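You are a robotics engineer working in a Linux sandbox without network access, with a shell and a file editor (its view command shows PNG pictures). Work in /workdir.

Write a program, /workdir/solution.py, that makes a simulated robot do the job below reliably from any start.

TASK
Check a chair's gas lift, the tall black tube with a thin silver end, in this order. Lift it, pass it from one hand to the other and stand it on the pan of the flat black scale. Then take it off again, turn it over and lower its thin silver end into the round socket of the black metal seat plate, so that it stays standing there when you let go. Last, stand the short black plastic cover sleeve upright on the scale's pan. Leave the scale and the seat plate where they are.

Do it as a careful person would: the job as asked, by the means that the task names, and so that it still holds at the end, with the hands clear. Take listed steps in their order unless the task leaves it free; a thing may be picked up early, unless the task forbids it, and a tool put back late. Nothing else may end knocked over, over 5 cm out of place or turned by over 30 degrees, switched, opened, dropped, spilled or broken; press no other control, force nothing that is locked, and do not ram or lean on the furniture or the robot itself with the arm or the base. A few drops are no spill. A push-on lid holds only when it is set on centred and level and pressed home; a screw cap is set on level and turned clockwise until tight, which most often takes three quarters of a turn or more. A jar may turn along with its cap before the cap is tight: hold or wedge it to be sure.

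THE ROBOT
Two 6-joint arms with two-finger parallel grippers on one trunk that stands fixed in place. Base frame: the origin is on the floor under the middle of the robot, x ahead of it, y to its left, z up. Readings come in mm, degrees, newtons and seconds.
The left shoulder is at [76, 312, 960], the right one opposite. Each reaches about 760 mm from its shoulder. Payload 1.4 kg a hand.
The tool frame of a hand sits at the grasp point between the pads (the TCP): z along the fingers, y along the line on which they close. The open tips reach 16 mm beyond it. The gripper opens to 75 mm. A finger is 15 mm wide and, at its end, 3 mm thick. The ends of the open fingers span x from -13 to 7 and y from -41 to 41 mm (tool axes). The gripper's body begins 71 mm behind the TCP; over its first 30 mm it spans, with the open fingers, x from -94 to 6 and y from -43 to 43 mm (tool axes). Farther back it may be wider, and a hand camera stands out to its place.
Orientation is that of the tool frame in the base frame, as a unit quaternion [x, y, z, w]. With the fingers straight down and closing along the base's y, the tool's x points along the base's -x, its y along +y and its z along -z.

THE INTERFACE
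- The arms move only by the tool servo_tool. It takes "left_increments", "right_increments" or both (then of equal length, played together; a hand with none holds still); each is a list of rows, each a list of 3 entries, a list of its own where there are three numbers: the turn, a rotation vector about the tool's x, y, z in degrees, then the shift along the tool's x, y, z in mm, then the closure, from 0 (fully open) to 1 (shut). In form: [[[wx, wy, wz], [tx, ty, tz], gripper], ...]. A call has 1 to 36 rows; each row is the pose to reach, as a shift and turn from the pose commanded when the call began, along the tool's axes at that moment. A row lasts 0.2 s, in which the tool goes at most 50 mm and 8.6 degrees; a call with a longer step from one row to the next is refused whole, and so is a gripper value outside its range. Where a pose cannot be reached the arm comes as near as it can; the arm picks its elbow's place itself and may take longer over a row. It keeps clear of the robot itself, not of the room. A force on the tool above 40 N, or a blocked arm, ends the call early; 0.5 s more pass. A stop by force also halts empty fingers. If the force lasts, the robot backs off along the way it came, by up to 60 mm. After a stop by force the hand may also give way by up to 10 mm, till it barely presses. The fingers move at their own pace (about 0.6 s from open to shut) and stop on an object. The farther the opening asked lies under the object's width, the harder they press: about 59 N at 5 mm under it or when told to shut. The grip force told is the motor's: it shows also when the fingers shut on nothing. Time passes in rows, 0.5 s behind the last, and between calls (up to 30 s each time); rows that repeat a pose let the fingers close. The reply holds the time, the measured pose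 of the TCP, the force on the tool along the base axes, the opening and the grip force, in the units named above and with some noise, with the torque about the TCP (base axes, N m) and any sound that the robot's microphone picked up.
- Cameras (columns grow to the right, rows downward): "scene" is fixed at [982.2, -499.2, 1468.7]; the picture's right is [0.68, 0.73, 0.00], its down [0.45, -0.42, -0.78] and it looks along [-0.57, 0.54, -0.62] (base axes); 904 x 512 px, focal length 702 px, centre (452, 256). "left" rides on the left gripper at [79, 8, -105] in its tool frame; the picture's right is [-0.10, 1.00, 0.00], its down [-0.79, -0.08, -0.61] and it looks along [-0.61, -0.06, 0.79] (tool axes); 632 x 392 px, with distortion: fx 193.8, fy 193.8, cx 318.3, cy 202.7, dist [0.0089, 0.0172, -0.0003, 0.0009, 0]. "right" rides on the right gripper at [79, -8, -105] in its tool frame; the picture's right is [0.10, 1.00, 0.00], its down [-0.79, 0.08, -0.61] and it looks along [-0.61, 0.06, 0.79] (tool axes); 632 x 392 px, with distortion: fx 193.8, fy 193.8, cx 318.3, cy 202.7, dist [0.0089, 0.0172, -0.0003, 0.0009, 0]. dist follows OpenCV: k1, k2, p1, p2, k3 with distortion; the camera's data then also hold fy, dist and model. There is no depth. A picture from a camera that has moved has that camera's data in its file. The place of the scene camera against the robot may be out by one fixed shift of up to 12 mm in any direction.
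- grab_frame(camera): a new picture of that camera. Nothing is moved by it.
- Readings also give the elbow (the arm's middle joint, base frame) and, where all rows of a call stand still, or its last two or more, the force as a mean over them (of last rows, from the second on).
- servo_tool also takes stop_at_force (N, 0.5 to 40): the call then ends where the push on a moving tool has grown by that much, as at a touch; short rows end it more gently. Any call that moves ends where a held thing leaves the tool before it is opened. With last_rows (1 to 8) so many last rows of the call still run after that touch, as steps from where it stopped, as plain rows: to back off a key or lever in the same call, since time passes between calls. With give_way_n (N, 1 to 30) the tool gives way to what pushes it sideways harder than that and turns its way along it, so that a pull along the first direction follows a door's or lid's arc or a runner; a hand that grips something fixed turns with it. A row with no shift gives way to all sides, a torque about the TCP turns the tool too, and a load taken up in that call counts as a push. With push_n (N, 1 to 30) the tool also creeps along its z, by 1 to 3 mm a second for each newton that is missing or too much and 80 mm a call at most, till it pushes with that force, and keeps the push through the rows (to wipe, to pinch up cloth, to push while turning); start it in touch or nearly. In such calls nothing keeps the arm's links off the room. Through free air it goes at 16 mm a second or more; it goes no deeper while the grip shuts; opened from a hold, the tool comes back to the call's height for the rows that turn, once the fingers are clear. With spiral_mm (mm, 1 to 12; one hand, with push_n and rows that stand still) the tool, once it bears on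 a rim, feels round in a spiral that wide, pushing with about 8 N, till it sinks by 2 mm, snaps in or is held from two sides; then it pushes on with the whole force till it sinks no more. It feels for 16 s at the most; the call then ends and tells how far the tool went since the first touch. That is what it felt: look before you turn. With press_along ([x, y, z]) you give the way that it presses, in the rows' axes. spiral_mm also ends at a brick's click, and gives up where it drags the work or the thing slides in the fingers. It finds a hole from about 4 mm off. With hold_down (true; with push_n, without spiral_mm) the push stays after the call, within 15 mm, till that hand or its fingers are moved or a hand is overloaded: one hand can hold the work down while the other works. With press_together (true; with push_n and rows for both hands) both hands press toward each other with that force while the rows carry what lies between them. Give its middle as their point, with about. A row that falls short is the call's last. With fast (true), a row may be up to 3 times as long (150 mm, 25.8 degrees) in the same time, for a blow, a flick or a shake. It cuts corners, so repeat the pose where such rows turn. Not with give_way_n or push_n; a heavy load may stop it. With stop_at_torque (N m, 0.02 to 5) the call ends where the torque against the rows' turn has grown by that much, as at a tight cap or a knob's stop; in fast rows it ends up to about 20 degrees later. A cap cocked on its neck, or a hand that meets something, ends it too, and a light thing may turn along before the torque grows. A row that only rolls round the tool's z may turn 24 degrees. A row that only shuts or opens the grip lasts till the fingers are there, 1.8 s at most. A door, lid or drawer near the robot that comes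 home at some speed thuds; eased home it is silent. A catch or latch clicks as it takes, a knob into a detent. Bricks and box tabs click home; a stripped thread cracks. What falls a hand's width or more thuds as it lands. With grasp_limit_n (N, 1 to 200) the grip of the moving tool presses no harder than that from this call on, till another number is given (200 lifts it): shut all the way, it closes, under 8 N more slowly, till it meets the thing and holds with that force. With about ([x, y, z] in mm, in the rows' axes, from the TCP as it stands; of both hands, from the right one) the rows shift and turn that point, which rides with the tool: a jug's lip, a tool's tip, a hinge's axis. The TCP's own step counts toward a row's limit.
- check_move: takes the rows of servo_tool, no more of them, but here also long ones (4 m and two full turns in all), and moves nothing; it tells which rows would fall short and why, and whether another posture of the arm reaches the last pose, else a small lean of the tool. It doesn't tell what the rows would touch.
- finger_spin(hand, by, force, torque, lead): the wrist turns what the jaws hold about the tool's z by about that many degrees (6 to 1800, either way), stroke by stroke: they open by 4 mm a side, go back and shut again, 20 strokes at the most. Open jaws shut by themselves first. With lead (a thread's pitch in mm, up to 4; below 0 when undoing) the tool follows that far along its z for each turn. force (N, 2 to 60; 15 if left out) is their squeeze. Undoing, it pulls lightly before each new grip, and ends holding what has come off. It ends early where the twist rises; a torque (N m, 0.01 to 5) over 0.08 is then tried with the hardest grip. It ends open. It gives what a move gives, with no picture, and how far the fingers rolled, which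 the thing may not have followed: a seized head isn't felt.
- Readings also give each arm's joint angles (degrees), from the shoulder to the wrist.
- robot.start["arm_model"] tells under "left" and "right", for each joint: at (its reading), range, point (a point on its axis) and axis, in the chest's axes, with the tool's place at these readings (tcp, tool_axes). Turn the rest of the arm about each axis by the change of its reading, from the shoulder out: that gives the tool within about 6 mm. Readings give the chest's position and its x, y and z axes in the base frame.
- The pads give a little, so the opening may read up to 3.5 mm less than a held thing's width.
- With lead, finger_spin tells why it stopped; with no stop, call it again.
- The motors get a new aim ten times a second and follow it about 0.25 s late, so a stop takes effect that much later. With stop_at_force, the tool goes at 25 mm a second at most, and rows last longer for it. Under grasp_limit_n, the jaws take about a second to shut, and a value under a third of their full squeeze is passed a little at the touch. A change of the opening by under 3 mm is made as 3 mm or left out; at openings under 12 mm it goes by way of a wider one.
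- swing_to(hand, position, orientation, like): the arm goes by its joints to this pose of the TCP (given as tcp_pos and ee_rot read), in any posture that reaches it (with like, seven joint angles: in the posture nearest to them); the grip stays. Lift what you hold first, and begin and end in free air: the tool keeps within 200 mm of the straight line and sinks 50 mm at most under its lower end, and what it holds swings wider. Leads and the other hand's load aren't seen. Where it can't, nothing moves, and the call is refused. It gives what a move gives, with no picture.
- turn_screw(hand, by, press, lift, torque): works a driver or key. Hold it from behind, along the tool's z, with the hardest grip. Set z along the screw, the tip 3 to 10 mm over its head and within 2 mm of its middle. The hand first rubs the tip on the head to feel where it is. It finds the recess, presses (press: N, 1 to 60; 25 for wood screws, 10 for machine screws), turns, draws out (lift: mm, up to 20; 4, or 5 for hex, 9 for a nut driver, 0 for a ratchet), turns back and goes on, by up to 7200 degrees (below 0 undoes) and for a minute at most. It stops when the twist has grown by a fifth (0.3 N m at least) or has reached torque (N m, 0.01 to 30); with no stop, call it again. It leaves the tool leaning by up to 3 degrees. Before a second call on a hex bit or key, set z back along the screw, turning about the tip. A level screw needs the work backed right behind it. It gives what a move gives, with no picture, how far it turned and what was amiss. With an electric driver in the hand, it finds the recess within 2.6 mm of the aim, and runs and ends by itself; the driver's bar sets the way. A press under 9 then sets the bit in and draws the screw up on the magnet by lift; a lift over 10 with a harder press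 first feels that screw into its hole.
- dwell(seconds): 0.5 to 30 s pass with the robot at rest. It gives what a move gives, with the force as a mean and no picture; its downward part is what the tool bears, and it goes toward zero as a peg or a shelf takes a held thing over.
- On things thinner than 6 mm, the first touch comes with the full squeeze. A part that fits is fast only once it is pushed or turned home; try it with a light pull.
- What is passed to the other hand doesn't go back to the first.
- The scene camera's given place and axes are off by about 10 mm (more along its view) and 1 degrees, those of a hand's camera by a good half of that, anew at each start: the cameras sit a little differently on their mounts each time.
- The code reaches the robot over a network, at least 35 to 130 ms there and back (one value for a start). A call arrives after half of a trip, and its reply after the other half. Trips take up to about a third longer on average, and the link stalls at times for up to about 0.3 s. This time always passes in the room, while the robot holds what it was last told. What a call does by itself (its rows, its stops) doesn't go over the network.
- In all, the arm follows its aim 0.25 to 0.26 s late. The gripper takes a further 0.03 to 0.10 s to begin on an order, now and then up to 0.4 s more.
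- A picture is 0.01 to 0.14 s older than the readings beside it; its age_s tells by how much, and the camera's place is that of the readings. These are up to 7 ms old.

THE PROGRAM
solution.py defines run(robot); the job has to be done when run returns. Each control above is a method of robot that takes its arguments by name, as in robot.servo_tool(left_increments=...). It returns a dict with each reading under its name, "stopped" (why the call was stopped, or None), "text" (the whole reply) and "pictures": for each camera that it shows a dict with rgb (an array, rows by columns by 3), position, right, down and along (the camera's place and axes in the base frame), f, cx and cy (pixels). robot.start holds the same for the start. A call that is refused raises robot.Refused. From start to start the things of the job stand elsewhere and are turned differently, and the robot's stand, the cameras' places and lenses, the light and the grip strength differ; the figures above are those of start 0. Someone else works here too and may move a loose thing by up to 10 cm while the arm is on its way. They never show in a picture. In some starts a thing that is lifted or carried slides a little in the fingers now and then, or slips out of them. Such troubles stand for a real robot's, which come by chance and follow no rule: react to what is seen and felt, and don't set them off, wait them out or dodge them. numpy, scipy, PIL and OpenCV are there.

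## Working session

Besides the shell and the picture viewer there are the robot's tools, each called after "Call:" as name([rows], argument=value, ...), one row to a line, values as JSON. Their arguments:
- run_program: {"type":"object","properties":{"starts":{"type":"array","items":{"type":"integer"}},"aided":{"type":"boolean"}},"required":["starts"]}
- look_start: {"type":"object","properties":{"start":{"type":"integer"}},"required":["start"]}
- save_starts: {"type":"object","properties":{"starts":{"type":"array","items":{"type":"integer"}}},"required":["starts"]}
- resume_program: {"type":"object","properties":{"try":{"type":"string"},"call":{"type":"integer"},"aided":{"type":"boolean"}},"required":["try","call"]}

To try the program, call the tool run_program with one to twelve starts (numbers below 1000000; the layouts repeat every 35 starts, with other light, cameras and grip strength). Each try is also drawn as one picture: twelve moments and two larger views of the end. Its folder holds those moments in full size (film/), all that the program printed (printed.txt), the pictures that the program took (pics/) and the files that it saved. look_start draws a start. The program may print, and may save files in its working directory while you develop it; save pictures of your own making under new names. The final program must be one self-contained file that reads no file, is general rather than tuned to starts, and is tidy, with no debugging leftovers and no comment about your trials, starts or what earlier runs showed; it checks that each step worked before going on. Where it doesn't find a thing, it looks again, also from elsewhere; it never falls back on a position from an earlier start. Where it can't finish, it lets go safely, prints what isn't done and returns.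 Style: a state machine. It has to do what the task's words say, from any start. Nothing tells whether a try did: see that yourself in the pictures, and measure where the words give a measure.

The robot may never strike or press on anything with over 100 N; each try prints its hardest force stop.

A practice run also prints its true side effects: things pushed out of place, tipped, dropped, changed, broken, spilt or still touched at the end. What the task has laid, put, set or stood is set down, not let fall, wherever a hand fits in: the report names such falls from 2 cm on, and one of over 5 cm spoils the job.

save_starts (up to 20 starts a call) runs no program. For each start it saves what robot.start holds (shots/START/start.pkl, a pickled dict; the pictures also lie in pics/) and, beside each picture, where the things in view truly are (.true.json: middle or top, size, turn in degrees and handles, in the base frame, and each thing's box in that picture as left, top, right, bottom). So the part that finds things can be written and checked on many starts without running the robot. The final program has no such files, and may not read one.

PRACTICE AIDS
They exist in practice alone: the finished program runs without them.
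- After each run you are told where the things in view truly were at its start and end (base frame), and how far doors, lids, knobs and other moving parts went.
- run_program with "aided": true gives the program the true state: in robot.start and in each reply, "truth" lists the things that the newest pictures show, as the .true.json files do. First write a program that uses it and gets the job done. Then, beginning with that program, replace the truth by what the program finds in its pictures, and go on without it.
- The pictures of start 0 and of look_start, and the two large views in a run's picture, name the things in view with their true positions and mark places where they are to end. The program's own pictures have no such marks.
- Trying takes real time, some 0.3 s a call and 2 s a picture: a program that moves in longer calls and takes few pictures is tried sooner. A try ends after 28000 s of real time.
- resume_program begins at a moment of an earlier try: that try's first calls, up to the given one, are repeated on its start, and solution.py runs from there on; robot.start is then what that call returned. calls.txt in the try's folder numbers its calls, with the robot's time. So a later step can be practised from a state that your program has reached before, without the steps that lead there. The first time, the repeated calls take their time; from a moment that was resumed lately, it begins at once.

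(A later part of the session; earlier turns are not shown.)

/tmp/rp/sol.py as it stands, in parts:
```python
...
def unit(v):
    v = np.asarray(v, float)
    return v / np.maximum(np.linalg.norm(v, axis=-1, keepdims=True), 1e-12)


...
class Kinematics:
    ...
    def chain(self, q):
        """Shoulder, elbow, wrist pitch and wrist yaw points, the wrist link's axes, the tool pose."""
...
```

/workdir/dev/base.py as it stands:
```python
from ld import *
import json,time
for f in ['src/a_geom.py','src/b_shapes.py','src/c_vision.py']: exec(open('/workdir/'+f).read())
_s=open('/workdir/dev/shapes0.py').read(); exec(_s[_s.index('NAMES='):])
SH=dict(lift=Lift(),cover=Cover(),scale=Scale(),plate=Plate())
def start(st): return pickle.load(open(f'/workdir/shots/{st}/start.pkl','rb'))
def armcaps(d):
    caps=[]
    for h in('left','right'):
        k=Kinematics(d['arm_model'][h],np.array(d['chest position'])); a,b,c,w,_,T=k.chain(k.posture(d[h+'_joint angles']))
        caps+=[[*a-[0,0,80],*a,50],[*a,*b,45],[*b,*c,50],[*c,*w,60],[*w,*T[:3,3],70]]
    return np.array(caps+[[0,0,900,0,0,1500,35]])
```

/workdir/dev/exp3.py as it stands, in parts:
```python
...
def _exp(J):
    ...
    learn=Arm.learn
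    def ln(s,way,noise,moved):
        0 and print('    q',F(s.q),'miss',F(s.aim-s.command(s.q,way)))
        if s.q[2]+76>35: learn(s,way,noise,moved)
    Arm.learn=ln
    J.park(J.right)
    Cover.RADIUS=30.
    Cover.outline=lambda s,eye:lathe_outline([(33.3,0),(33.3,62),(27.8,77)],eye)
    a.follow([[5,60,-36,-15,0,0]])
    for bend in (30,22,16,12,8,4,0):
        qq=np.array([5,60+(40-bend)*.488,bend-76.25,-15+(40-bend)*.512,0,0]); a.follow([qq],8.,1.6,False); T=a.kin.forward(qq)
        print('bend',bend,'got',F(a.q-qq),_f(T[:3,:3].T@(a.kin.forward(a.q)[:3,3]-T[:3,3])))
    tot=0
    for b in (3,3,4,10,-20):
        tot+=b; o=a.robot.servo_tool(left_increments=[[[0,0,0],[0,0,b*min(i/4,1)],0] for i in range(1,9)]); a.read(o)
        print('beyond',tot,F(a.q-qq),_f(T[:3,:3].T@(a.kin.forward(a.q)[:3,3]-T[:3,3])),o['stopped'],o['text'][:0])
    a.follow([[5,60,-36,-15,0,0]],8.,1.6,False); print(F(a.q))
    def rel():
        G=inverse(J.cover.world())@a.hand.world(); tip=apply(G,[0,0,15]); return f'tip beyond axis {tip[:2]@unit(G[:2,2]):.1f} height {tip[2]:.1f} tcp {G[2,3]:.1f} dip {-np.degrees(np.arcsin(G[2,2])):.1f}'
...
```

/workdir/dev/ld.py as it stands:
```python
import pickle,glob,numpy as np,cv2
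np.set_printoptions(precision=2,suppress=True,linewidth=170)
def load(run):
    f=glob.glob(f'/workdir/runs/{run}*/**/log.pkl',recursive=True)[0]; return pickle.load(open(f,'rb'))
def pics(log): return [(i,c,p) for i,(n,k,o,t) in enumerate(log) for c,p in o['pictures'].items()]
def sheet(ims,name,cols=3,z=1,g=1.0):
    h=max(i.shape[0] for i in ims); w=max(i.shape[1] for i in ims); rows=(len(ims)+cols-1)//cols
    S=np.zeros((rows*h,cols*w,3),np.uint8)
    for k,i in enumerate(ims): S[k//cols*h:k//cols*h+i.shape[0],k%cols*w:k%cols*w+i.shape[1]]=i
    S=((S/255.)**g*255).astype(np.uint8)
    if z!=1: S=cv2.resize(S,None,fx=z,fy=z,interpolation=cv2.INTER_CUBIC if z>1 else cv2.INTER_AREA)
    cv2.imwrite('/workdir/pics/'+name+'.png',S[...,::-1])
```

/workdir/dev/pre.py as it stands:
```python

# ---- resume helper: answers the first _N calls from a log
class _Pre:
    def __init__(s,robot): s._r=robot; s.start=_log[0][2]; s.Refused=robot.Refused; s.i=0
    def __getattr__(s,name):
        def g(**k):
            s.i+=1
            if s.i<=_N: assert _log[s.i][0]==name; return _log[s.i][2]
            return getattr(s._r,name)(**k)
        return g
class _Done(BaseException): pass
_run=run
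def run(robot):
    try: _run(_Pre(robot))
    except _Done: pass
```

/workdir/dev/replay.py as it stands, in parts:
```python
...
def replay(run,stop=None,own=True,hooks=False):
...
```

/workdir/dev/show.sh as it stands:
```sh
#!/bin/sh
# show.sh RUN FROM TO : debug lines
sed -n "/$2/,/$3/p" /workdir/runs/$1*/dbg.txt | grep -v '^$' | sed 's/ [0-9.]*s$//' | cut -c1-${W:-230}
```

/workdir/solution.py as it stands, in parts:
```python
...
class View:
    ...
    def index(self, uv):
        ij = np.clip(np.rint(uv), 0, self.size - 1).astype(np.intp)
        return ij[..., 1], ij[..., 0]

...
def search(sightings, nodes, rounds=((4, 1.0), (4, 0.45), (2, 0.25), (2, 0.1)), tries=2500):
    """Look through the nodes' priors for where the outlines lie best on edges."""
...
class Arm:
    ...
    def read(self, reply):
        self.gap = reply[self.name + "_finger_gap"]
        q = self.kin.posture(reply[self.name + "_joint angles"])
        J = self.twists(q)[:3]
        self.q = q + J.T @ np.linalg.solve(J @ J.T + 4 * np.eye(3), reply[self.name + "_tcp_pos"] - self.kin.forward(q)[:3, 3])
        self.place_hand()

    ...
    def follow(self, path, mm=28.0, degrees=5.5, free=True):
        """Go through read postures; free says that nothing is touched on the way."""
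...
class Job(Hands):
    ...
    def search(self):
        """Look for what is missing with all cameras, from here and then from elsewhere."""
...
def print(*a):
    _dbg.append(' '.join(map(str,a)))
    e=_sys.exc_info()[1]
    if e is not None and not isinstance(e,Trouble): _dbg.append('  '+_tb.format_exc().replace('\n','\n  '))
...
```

Call:
resume_program(try="012_start27", call=156, aided=true)

```text
start 27: the program ran to its end; ended at 560 s after 117 calls; force stops 0; side effects: none; picture: runs/015_start27/film.png
truly, at the start (base frame, mm): gas lift middle [482.0, 298.0, 860.0], turned -26.0 degrees; parts scale pan top [421.0, 40.0, 733.0], turned -90.0 degrees; gas lift socket top [466.0, -278.0, 746.0], turned 84.0 degrees; gas lift cover middle [586.0, -2.0, 746.0], turned 146.0 degrees; parts scale tare button middle [317.0, -15.0, 734.0], slid to -0.0 (shut 0.0, open 2.0); tilt tension knob middle [369.0, -267.0, 764.0], turned to 0.0 degrees (shut 0.0, open 720.0); parts scale middle [403.0, 40.0, 724.0], turned -90.0 degrees; height lever middle [486.0, -98.0, 746.0], turned to -0.0 degrees (shut 0.0, open 6.0); seat plate middle [421.0, -273.0, 746.0], turned 84.0 degrees; inner sleeve of the cover middle [586.0, -2.0, 762.0], slid to -0.0 (shut 0.0, open 46.0); middle sleeve of the cover middle [586.0, -2.0, 754.0], slid to -0.0 (shut 0.0, open 46.0)
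truly, at the end (base frame, mm): gas lift middle [466.0, -278.0, 889.0], turned 121.0 degrees; parts scale pan top [421.0, 39.0, 733.0], turned -90.0 degrees; gas lift socket top [466.0, -278.0, 746.0], turned 84.0 degrees; gas lift cover middle [586.0, -2.0, 746.0], turned 146.0 degrees; inner sleeve of the cover middle [586.0, -2.0, 762.0], slid to -0.0 (shut 0.0, open 46.0); middle sleeve of the cover middle [586.0, -2.0, 754.0], slid to -0.0 (shut 0.0, open 46.0); parts scale middle [403.0, 39.0, 724.0], turned -90.0 degrees; height lever middle [485.0, -98.0, 746.0], turned to -0.0 degrees (shut 0.0, open 6.0); parts scale tare button middle [317.0, -16.0, 734.0], slid to -0.0 (shut 0.0, open 2.0); seat plate middle [421.0, -273.0, 746.0], turned 84.0 degrees; tilt tension knob middle [369.0, -267.0, 764.0], turned to 0.0 degrees (shut 0.0, open 720.0)
truly, parts that move: parts scale tare button slides from 0 (shut) to 2 (open) mm: -0 at the start, -0 to -0 on the way, -0 at the end; tilt tension knob turns from 0 (shut) to 720 (open) degrees: 0 at the start, 0 to 0 on the way, 0 at the end; height lever turns from 0 (shut) to 6 (open) degrees: -0 at the start, -0 to -0 on the way, -0 at the end; inner sleeve of the cover slides from 0 (shut) to 46 (open) mm: -0 at the start, -0 to -0 on the way, -0 at the end; middle sleeve of the cover slides from 0 (shut) to 46 (open) mm: -0 at the start, -0 to -0 on the way, -0 at the end; driver bit turns from 0 (shut) to 360 (open) degrees: -0 at the start, -0 to -0 on the way, -0 at the end; pack release turns from 0 (shut) to 12 (open) degrees: -0 at the start, -0 to -0 on the way, -0 at the end; direction slide slides from 0 (shut) to 12 (open) mm: 0 at the start, 0 to 0 on the way, 0 at the end
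0  1.66 -3.23  1.57 -0.20  0.10 [0.6 -1.8 0.5]
bend 0 got  0.16 -2.45  8.12 -3.60  0.19  0.10 [22.1 2.7 1.4]
beyond 3  0.17 -1.23  3.12 -1.72  0.19 -0.00 [3.3 2.8 0.5] None 
beyond 6  0.17 -1.24  3.12 -1.72  0.19 -0.00 [3.2 2.8 0.5] None 
beyond 10  0.23 -0.67  1.75 -0.93  0.11  0.00 [2.2 3.4 0.4] None 
beyond 20  0.20 -0.08  1.17 -1.28  0.20 -0.00 [3.3 3.2 1.6] None 
beyond 0  0.24 -14.28 31.44 -15.10  0.11  0.00 [23.8 3.4 -17.0] None 
TRIAL 77 11 -17 0.0
TRIAL 77 11 -20 0.0
TRIAL 77 11 -23 0.0
TRIAL 77 11 -26 0.0
TRIAL 56 21 -19 0.0
TRIAL 56 21 -22 0.0
TRIAL 56 21 -25 0.0
TRIAL 56 21 -28 0.0
```

```bash
cd /workdir && grep -E '^(bend|beyond|TRIAL)|closing|gap|tip beyond|trouble' runs/015_start27/dbg.txt | cut -c1-130
```

```text
bend 30 got  0.08  0.49 -0.56  0.28 -0.11  0.10 [2.4 0.8 1.1]
bend 22 got -0.12 -0.16  0.73 -0.34  0.20  0.10 [2.8 -0.9 -0.2]
bend 16 got  0.13  0.37 -0.29  0.18  0.11  0.10 [3.0 2.1 0.6]
bend 12 got -0.13  1.26 -2.15  1.55 -0.21  0.10 [4.3 -2.2 1.0]
bend 8 got  0.17  1.61 -1.75  1.20  0.09  0.10 [10.7 2.6 1.8]
bend 4 got -0.10  1.66 -3.23  1.57 -0.20  0.10 [0.6 -1.8 0.5]
bend 0 got  0.16 -2.45  8.12 -3.60  0.19  0.10 [22.1 2.7 1.4]
beyond 3  0.17 -1.23  3.12 -1.72  0.19 -0.00 [3.3 2.8 0.5] None 
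beyond 6  0.17 -1.24  3.12 -1.72  0.19 -0.00 [3.2 2.8 0.5] None 
beyond 10  0.23 -0.67  1.75 -0.93  0.11  0.00 [2.2 3.4 0.4] None 
beyond 20  0.20 -0.08  1.17 -1.28  0.20 -0.00 [3.3 3.2 1.6] None 
beyond 0  0.24 -14.28 31.44 -15.10  0.11  0.00 [23.8 3.4 -17.0] None 
TRIAL 77 11 -17 0.0
  trouble stopped in row 16 (left hand): the arm was blocked (hand on something outside); the commanded pose is now the measured o
TRIAL 77 11 -20 0.0
  trouble stopped in row 31 (left hand): the arm was blocked (hand on something outside); the commanded pose is now the measured o
TRIAL 77 11 -23 0.0
  trouble stopped in row 13 (left hand): the arm was blocked (hand on something outside); the commanded pose is now the measured o
TRIAL 77 11 -26 0.0
  trouble stopped in row 11 (left hand): the arm was blocked (hand on something outside); the commanded pose is now the measured o
TRIAL 56 21 -19 0.0
  trouble stopped in row 13 (left hand): the arm was blocked (hand on something outside); the commanded pose is now the measured o
TRIAL 56 21 -22 0.0
  trouble stopped in row 12 (left hand): the arm was blocked (hand on something outside); the commanded pose is now the measured o
TRIAL 56 21 -25 0.0
  trouble stopped in row 15 (left hand): the arm was blocked (hand on something outside); the commanded pose is now the measured o
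TRIAL 56 21 -28 0.0
  trouble stopped in row 12 (left hand): the arm was blocked (hand on something outside); the commanded pose is now the measured o
```

```bash
cd /workdir && python3 - <<'EOF'
import re
s=open('/workdir/dev/exp3.py').read()
n=int(re.search(r'STATE take_cover (\d+)',open('/workdir/runs/012_start15/dbg.txt').read()).group(1)); print(n)
s=s.replace("012_start27","012_start15").replace("_N=156",f"_N={n}")
s=s[:s.index("    a.follow([[5,60")]+s[s.index("    def rel():"):]
s=s.replace("12*unit","5*unit")
open('/workdir/dev/exp3.py','w').write(s)
EOF
cat runs/012_start15/solution.py dev/pre.py dev/exp3.py > solution.py; python3 -m py_compile solution.py
```

```text
160
```

Call:
resume_program(try="012_start15", call=160, aided=true)

```text
start 15: the program ran to its end; ended at 678 s after 167 calls; force stops 0; side effects: none; picture: runs/016_start15/film.png
truly, at the start (base frame, mm): gas lift middle [330.0, 20.0, 860.0], turned -78.0 degrees; parts scale pan top [522.0, -15.0, 733.0], turned -45.0 degrees; gas lift socket top [774.0, -255.0, 746.0], turned 37.0 degrees; gas lift cover middle [705.0, 258.0, 746.0], turned 5.0 degrees; parts scale tare button middle [487.0, -128.0, 734.0], slid to -0.0 (shut 0.0, open 2.0); parts scale middle [509.0, -28.0, 724.0], turned -45.0 degrees; short screw middle [442.0, 462.0, 790.0], turned -60.0 degrees; short screw middle [553.0, 418.0, 790.0], turned -60.0 degrees
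truly, at the end (base frame, mm): gas lift middle [774.0, -255.0, 890.0], turned 102.0 degrees; parts scale pan top [522.0, -15.0, 733.0], turned -45.0 degrees; gas lift socket top [774.0, -255.0, 746.0], turned 37.0 degrees; gas lift cover middle [799.0, 254.0, 746.0], turned -1.0 degrees; inner sleeve of the cover middle [799.0, 254.0, 762.0], slid to -0.0 (shut 0.0, open 46.0); middle sleeve of the cover middle [799.0, 254.0, 754.0], slid to -0.0 (shut 0.0, open 46.0); short screw middle [553.0, 418.0, 790.0], turned -60.0 degrees; short screw middle [632.0, 573.0, 790.0], turned -60.0 degrees; short screw middle [442.0, 462.0, 790.0], turned -60.0 degrees; parts scale middle [509.0, -28.0, 724.0], turned -45.0 degrees; parts dish middle [1061.0, 220.0, 727.0], turned -45.0 degrees; chair seat middle [525.0, 590.0, 763.0], turned -60.0 degrees; tilt tension knob middle [715.0, -177.0, 764.0], turned to 0.0 degrees (shut 0.0, open 720.0); cross-head screwdriver middle [480.0, 630.0, 808.0], turned -142.0 degrees; parts scale tare button middle [487.0, -128.0, 734.0], slid to -0.0 (shut 0.0, open 2.0)
truly, parts that move: parts scale tare button slides from 0 (shut) to 2 (open) mm: -0 at the start, -0 to -0 on the way, -0 at the end; tilt tension knob turns from 0 (shut) to 720 (open) degrees: 0 at the start, 0 to 0 on the way, 0 at the end; inner sleeve of the cover slides from 0 (shut) to 46 (open) mm: -0 at the start, -0 to -0 on the way, -0 at the end; middle sleeve of the cover slides from 0 (shut) to 46 (open) mm: -0 at the start, -0 to -0 on the way, -0 at the end; height lever turns from 0 (shut) to 6 (open) degrees: -0 at the start, -0 to -0 on the way, -0 at the end; top drawer slides from 0 (shut) to 380 (open) mm: 0 at the start, 0 to 0 on the way, 0 at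 the end; driver bit turns from 0 (shut) to 360 (open) degrees: -0 at the start, -0 to -0 on the way, -0 at the end
TRIAL 77 11 -17 0.0
TRIAL 77 11 -20 0.0
TRIAL 77 11 -23 0.0
TRIAL 77 11 -26 0.0
TRIAL 56 21 -19 0.0
TRIAL 56 21 -22 0.0
TRIAL 56 21 -25 0.0
TRIAL 56 21 -28 0.0
```

```bash
cd /workdir && grep -E '^(bend|beyond|TRIAL)|closing|gap|tip beyond|trouble' runs/016_start15/dbg.txt | cut -c1-130
```

```text
TRIAL 77 11 -17 0.0
  closing tip beyond axis -2.8 height 74.3 tcp 77.2 dip 11.2
  trouble the left fingers didn't close on the cover sleeve
TRIAL 77 11 -20 0.0
  closing tip beyond axis -5.6 height 74.0 tcp 76.9 dip 10.8
  trouble the left fingers didn't close on the cover sleeve
TRIAL 77 11 -23 0.0
  closing tip beyond axis -8.2 height 74.3 tcp 77.2 dip 11.2
  trouble the left fingers didn't close on the cover sleeve
TRIAL 77 11 -26 0.0
  closing tip beyond axis -12.6 height 74.1 tcp 77.0 dip 11.4
  trouble the left fingers didn't close on the cover sleeve
TRIAL 56 21 -19 0.0
  closing tip beyond axis -4.5 height 51.9 tcp 57.3 dip 20.8
  gap 65.1
   tip beyond axis -5.1 height 50.9 tcp 56.4 dip 21.5
  gap 65.1
   tip beyond axis -5.3 height 50.9 tcp 56.4 dip 21.6
TRIAL 56 21 -22 0.0
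  closing tip beyond axis -7.3 height 51.0 tcp 56.4 dip 21.2
  gap 61.6
   tip beyond axis -9.4 height 50.1 tcp 55.8 dip 22.0
  gap 61.6
   tip beyond axis -10.0 height 50.3 tcp 56.0 dip 22.5
TRIAL 56 21 -25 0.0
  closing tip beyond axis -9.3 height 53.3 tcp 58.6 dip 20.5
  gap 61.2
   tip beyond axis -10.3 height 51.4 tcp 56.8 dip 21.2
  gap 61.2
   tip beyond axis -10.5 height 51.4 tcp 56.9 dip 21.7
TRIAL 56 21 -28 0.0
  closing tip beyond axis -14.8 height 49.6 tcp 54.9 dip 20.9
  gap 59.0
   tip beyond axis -15.0 height 49.3 tcp 54.8 dip 21.7
  gap 59.0
   tip beyond axis -15.4 height 49.3 tcp 54.9 dip 21.9
```

```bash
cd /workdir && W=150 sh dev/show.sh 016_start15 'TRIAL 77 11 -17' 'TRIAL 56 21 -19' | grep -E 'TRIAL|grip|find|closing'; grep -E 'grip l 1' runs/016_start15/dbg.txt | tail -4; cd dev; python3 - <<'EOF'
from ld import *
L=load('016_start15')
for i,(n,k,o,t) in enumerate(L):
    if i>160 and 'grasp_limit_n' in k: print(i,[ (t['name'],t['centre'],t.get('size')) for e in L[i-3:i+1] for t in e[2].get('truth',[]) if 'cover' in t['name']][-3:], o['text'][:0])
EOF
```

```text
TRIAL 77 11 -17 0.0
  closing tip beyond axis -2.8 height 74.3 tcp 77.2 dip 11.2
  175 grip l 1.0 0.0
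  176 grip l 0.0 74.6
  find cover sleeve 0.76 [731.0 257.5 715.0][0.0 0.0 1.0]
TRIAL 77 11 -20 0.0
  closing tip beyond axis -5.6 height 74.0 tcp 76.9 dip 10.8
  191 grip l 1.0 0.0
  192 grip l 0.0 74.6
  find cover sleeve 0.75 [754.2 256.4 715.0][0.0 0.0 1.0]
TRIAL 77 11 -23 0.0
  closing tip beyond axis -8.2 height 74.3 tcp 77.2 dip 11.2
  207 grip l 1.0 0.0
  208 grip l 0.0 75.0
  find cover sleeve 0.76 [774.4 257.2 715.0][0.0 0.0 1.0]
TRIAL 77 11 -26 0.0
  closing tip beyond axis -12.6 height 74.1 tcp 77.0 dip 11.4
  223 grip l 1.0 0.0
  224 grip l 0.0 75.0
  find cover sleeve 0.77 [789.4 255.4 715.0][0.0 0.0 1.0]
TRIAL 56 21 -19 0.0
  239 grip l 1.0 65.1
  262 grip l 1.0 61.6
  290 grip l 1.0 61.2
  314 grip l 1.0 59.0
175 [('gas lift cover', [731.0, 257.0, 746.0], [68.0, 68.0, 62.0]), ('inner sleeve of the cover', [731.0, 257.0, 762.0], None), ('middle sleeve of the cover', [731.0, 257.0, 754.0], None)] 
191 [('gas lift cover', [753.0, 256.0, 746.0], [68.0, 68.0, 62.0]), ('inner sleeve of the cover', [753.0, 256.0, 762.0], None), ('middle sleeve of the cover', [753.0, 256.0, 754.0], None)] 
207 [('gas lift cover', [774.0, 257.0, 746.0], [68.0, 68.0, 62.0]), ('inner sleeve of the cover', [774.0, 257.0, 762.0], None), ('middle sleeve of the cover', [774.0, 257.0, 754.0], None)] 
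223 [('gas lift cover', [789.0, 255.0, 746.0], [68.0, 68.0, 62.0]), ('inner sleeve of the cover', [789.0, 255.0, 762.0], None), ('middle sleeve of the cover', [789.0, 255.0, 754.0], None)] 
239 [('gas lift cover', [789.0, 256.0, 746.0], [68.0, 68.0, 62.0]), ('inner sleeve of the cover', [789.0, 256.0, 762.0], None), ('middle sleeve of the cover', [789.0, 256.0, 754.0], None)] 
262 [('gas lift cover', [793.0, 254.0, 746.0], [68.0, 68.0, 62.0]), ('inner sleeve of the cover', [793.0, 254.0, 762.0], None), ('middle sleeve of the cover', [793.0, 254.0, 754.0], None)] 
290 [('gas lift cover', [796.0, 252.0, 746.0], [68.0, 68.0, 62.0]), ('inner sleeve of the cover', [796.0, 252.0, 762.0], None), ('middle sleeve of the cover', [796.0, 252.0, 754.0], None)] 
314 [('gas lift cover', [796.0, 254.0, 746.0], [68.0, 68.0, 62.0]), ('inner sleeve of the cover', [796.0, 254.0, 762.0], None), ('middle sleeve of the cover', [796.0, 254.0, 754.0], None)] 
```

```bash
cd /workdir/dev && python3 - <<'EOF'
from replay import *
im=cv2.imread('/workdir/runs/014_start0/v154.jpg')[...,::-1]
sheet([im[120:420,240:560]],'x',cols=1,z=3)
L=load('012_start11')
J,G,loc=replay('012_start11',238)
a=J.right; W=J.world
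for i in (219,222,232,235,238,259,262,264):
    a.read(L[i][2]); sh,el,pi,ce,link,T=a.kin.chain(a.q+a.error[:6])
    u=unit(pi-el); n=np.cross(u,link[:,1]); top=np.array([415,-256 if i<223 else -258,1034.])-el-a.error[6:9]
    print(i,a.q,'lift top: along',round(top@u),'up',round(top@n),'side',round(top@link[:,1]),L[i][2]['right_ft_force'])
EOF
```

```text
Trouble in take_lift: stopped in row 6 (left hand): the held thing left the tool; the commanded pose is now the measured one
Trouble in take_cover: stopped in row 9 (right hand): the arm was blocked (forearm on something outside); the commanded pose is now the measured one
replay: End('end at 238')
219 [ 18.73  72.47 -36.33  -3.62   2.01  -1.4 ] lift top: along 69 up 25 side -74 [-7.0, -2.8, 1.7]
222 [ 19.74  78.95 -59.51   6.16   1.21  -1.4 ] lift top: along 62 up 32 side -80 [-0.4, -0.7, 0.7]
232 [ 19.37  71.93 -35.15  -5.44  -0.58   0.3 ] lift top: along 69 up 23 side -80 [-7.3, -3.5, 1.2]
235 [ 21.07  84.22 -62.81   5.38  -0.31  -0.1 ] lift top: along 52 up 57 side -90 [-4.0, 1.8, 5.9]
238 [ 21.09  85.76 -65.42   6.7   -0.4   -0.3 ] lift top: along 52 up 63 side -90 [-7.5, 1.3, 6.0]
259 [ 20.25  77.61 -44.44  -0.04 -11.6    7.6 ] lift top: along 55 up 40 side -85 [-8.1, -2.5, 2.5]
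262 [ 20.25  77.91 -45.21   0.49 -11.61   7.6 ] lift top: along 54 up 41 side -85 [-2.0, -0.2, 3.0]
264 [ 20.34  78.09 -45.23   0.68 -11.39   7.6 ] lift top: along 54 up 42 side -86 [-4.6, -1.4, 2.9]
```

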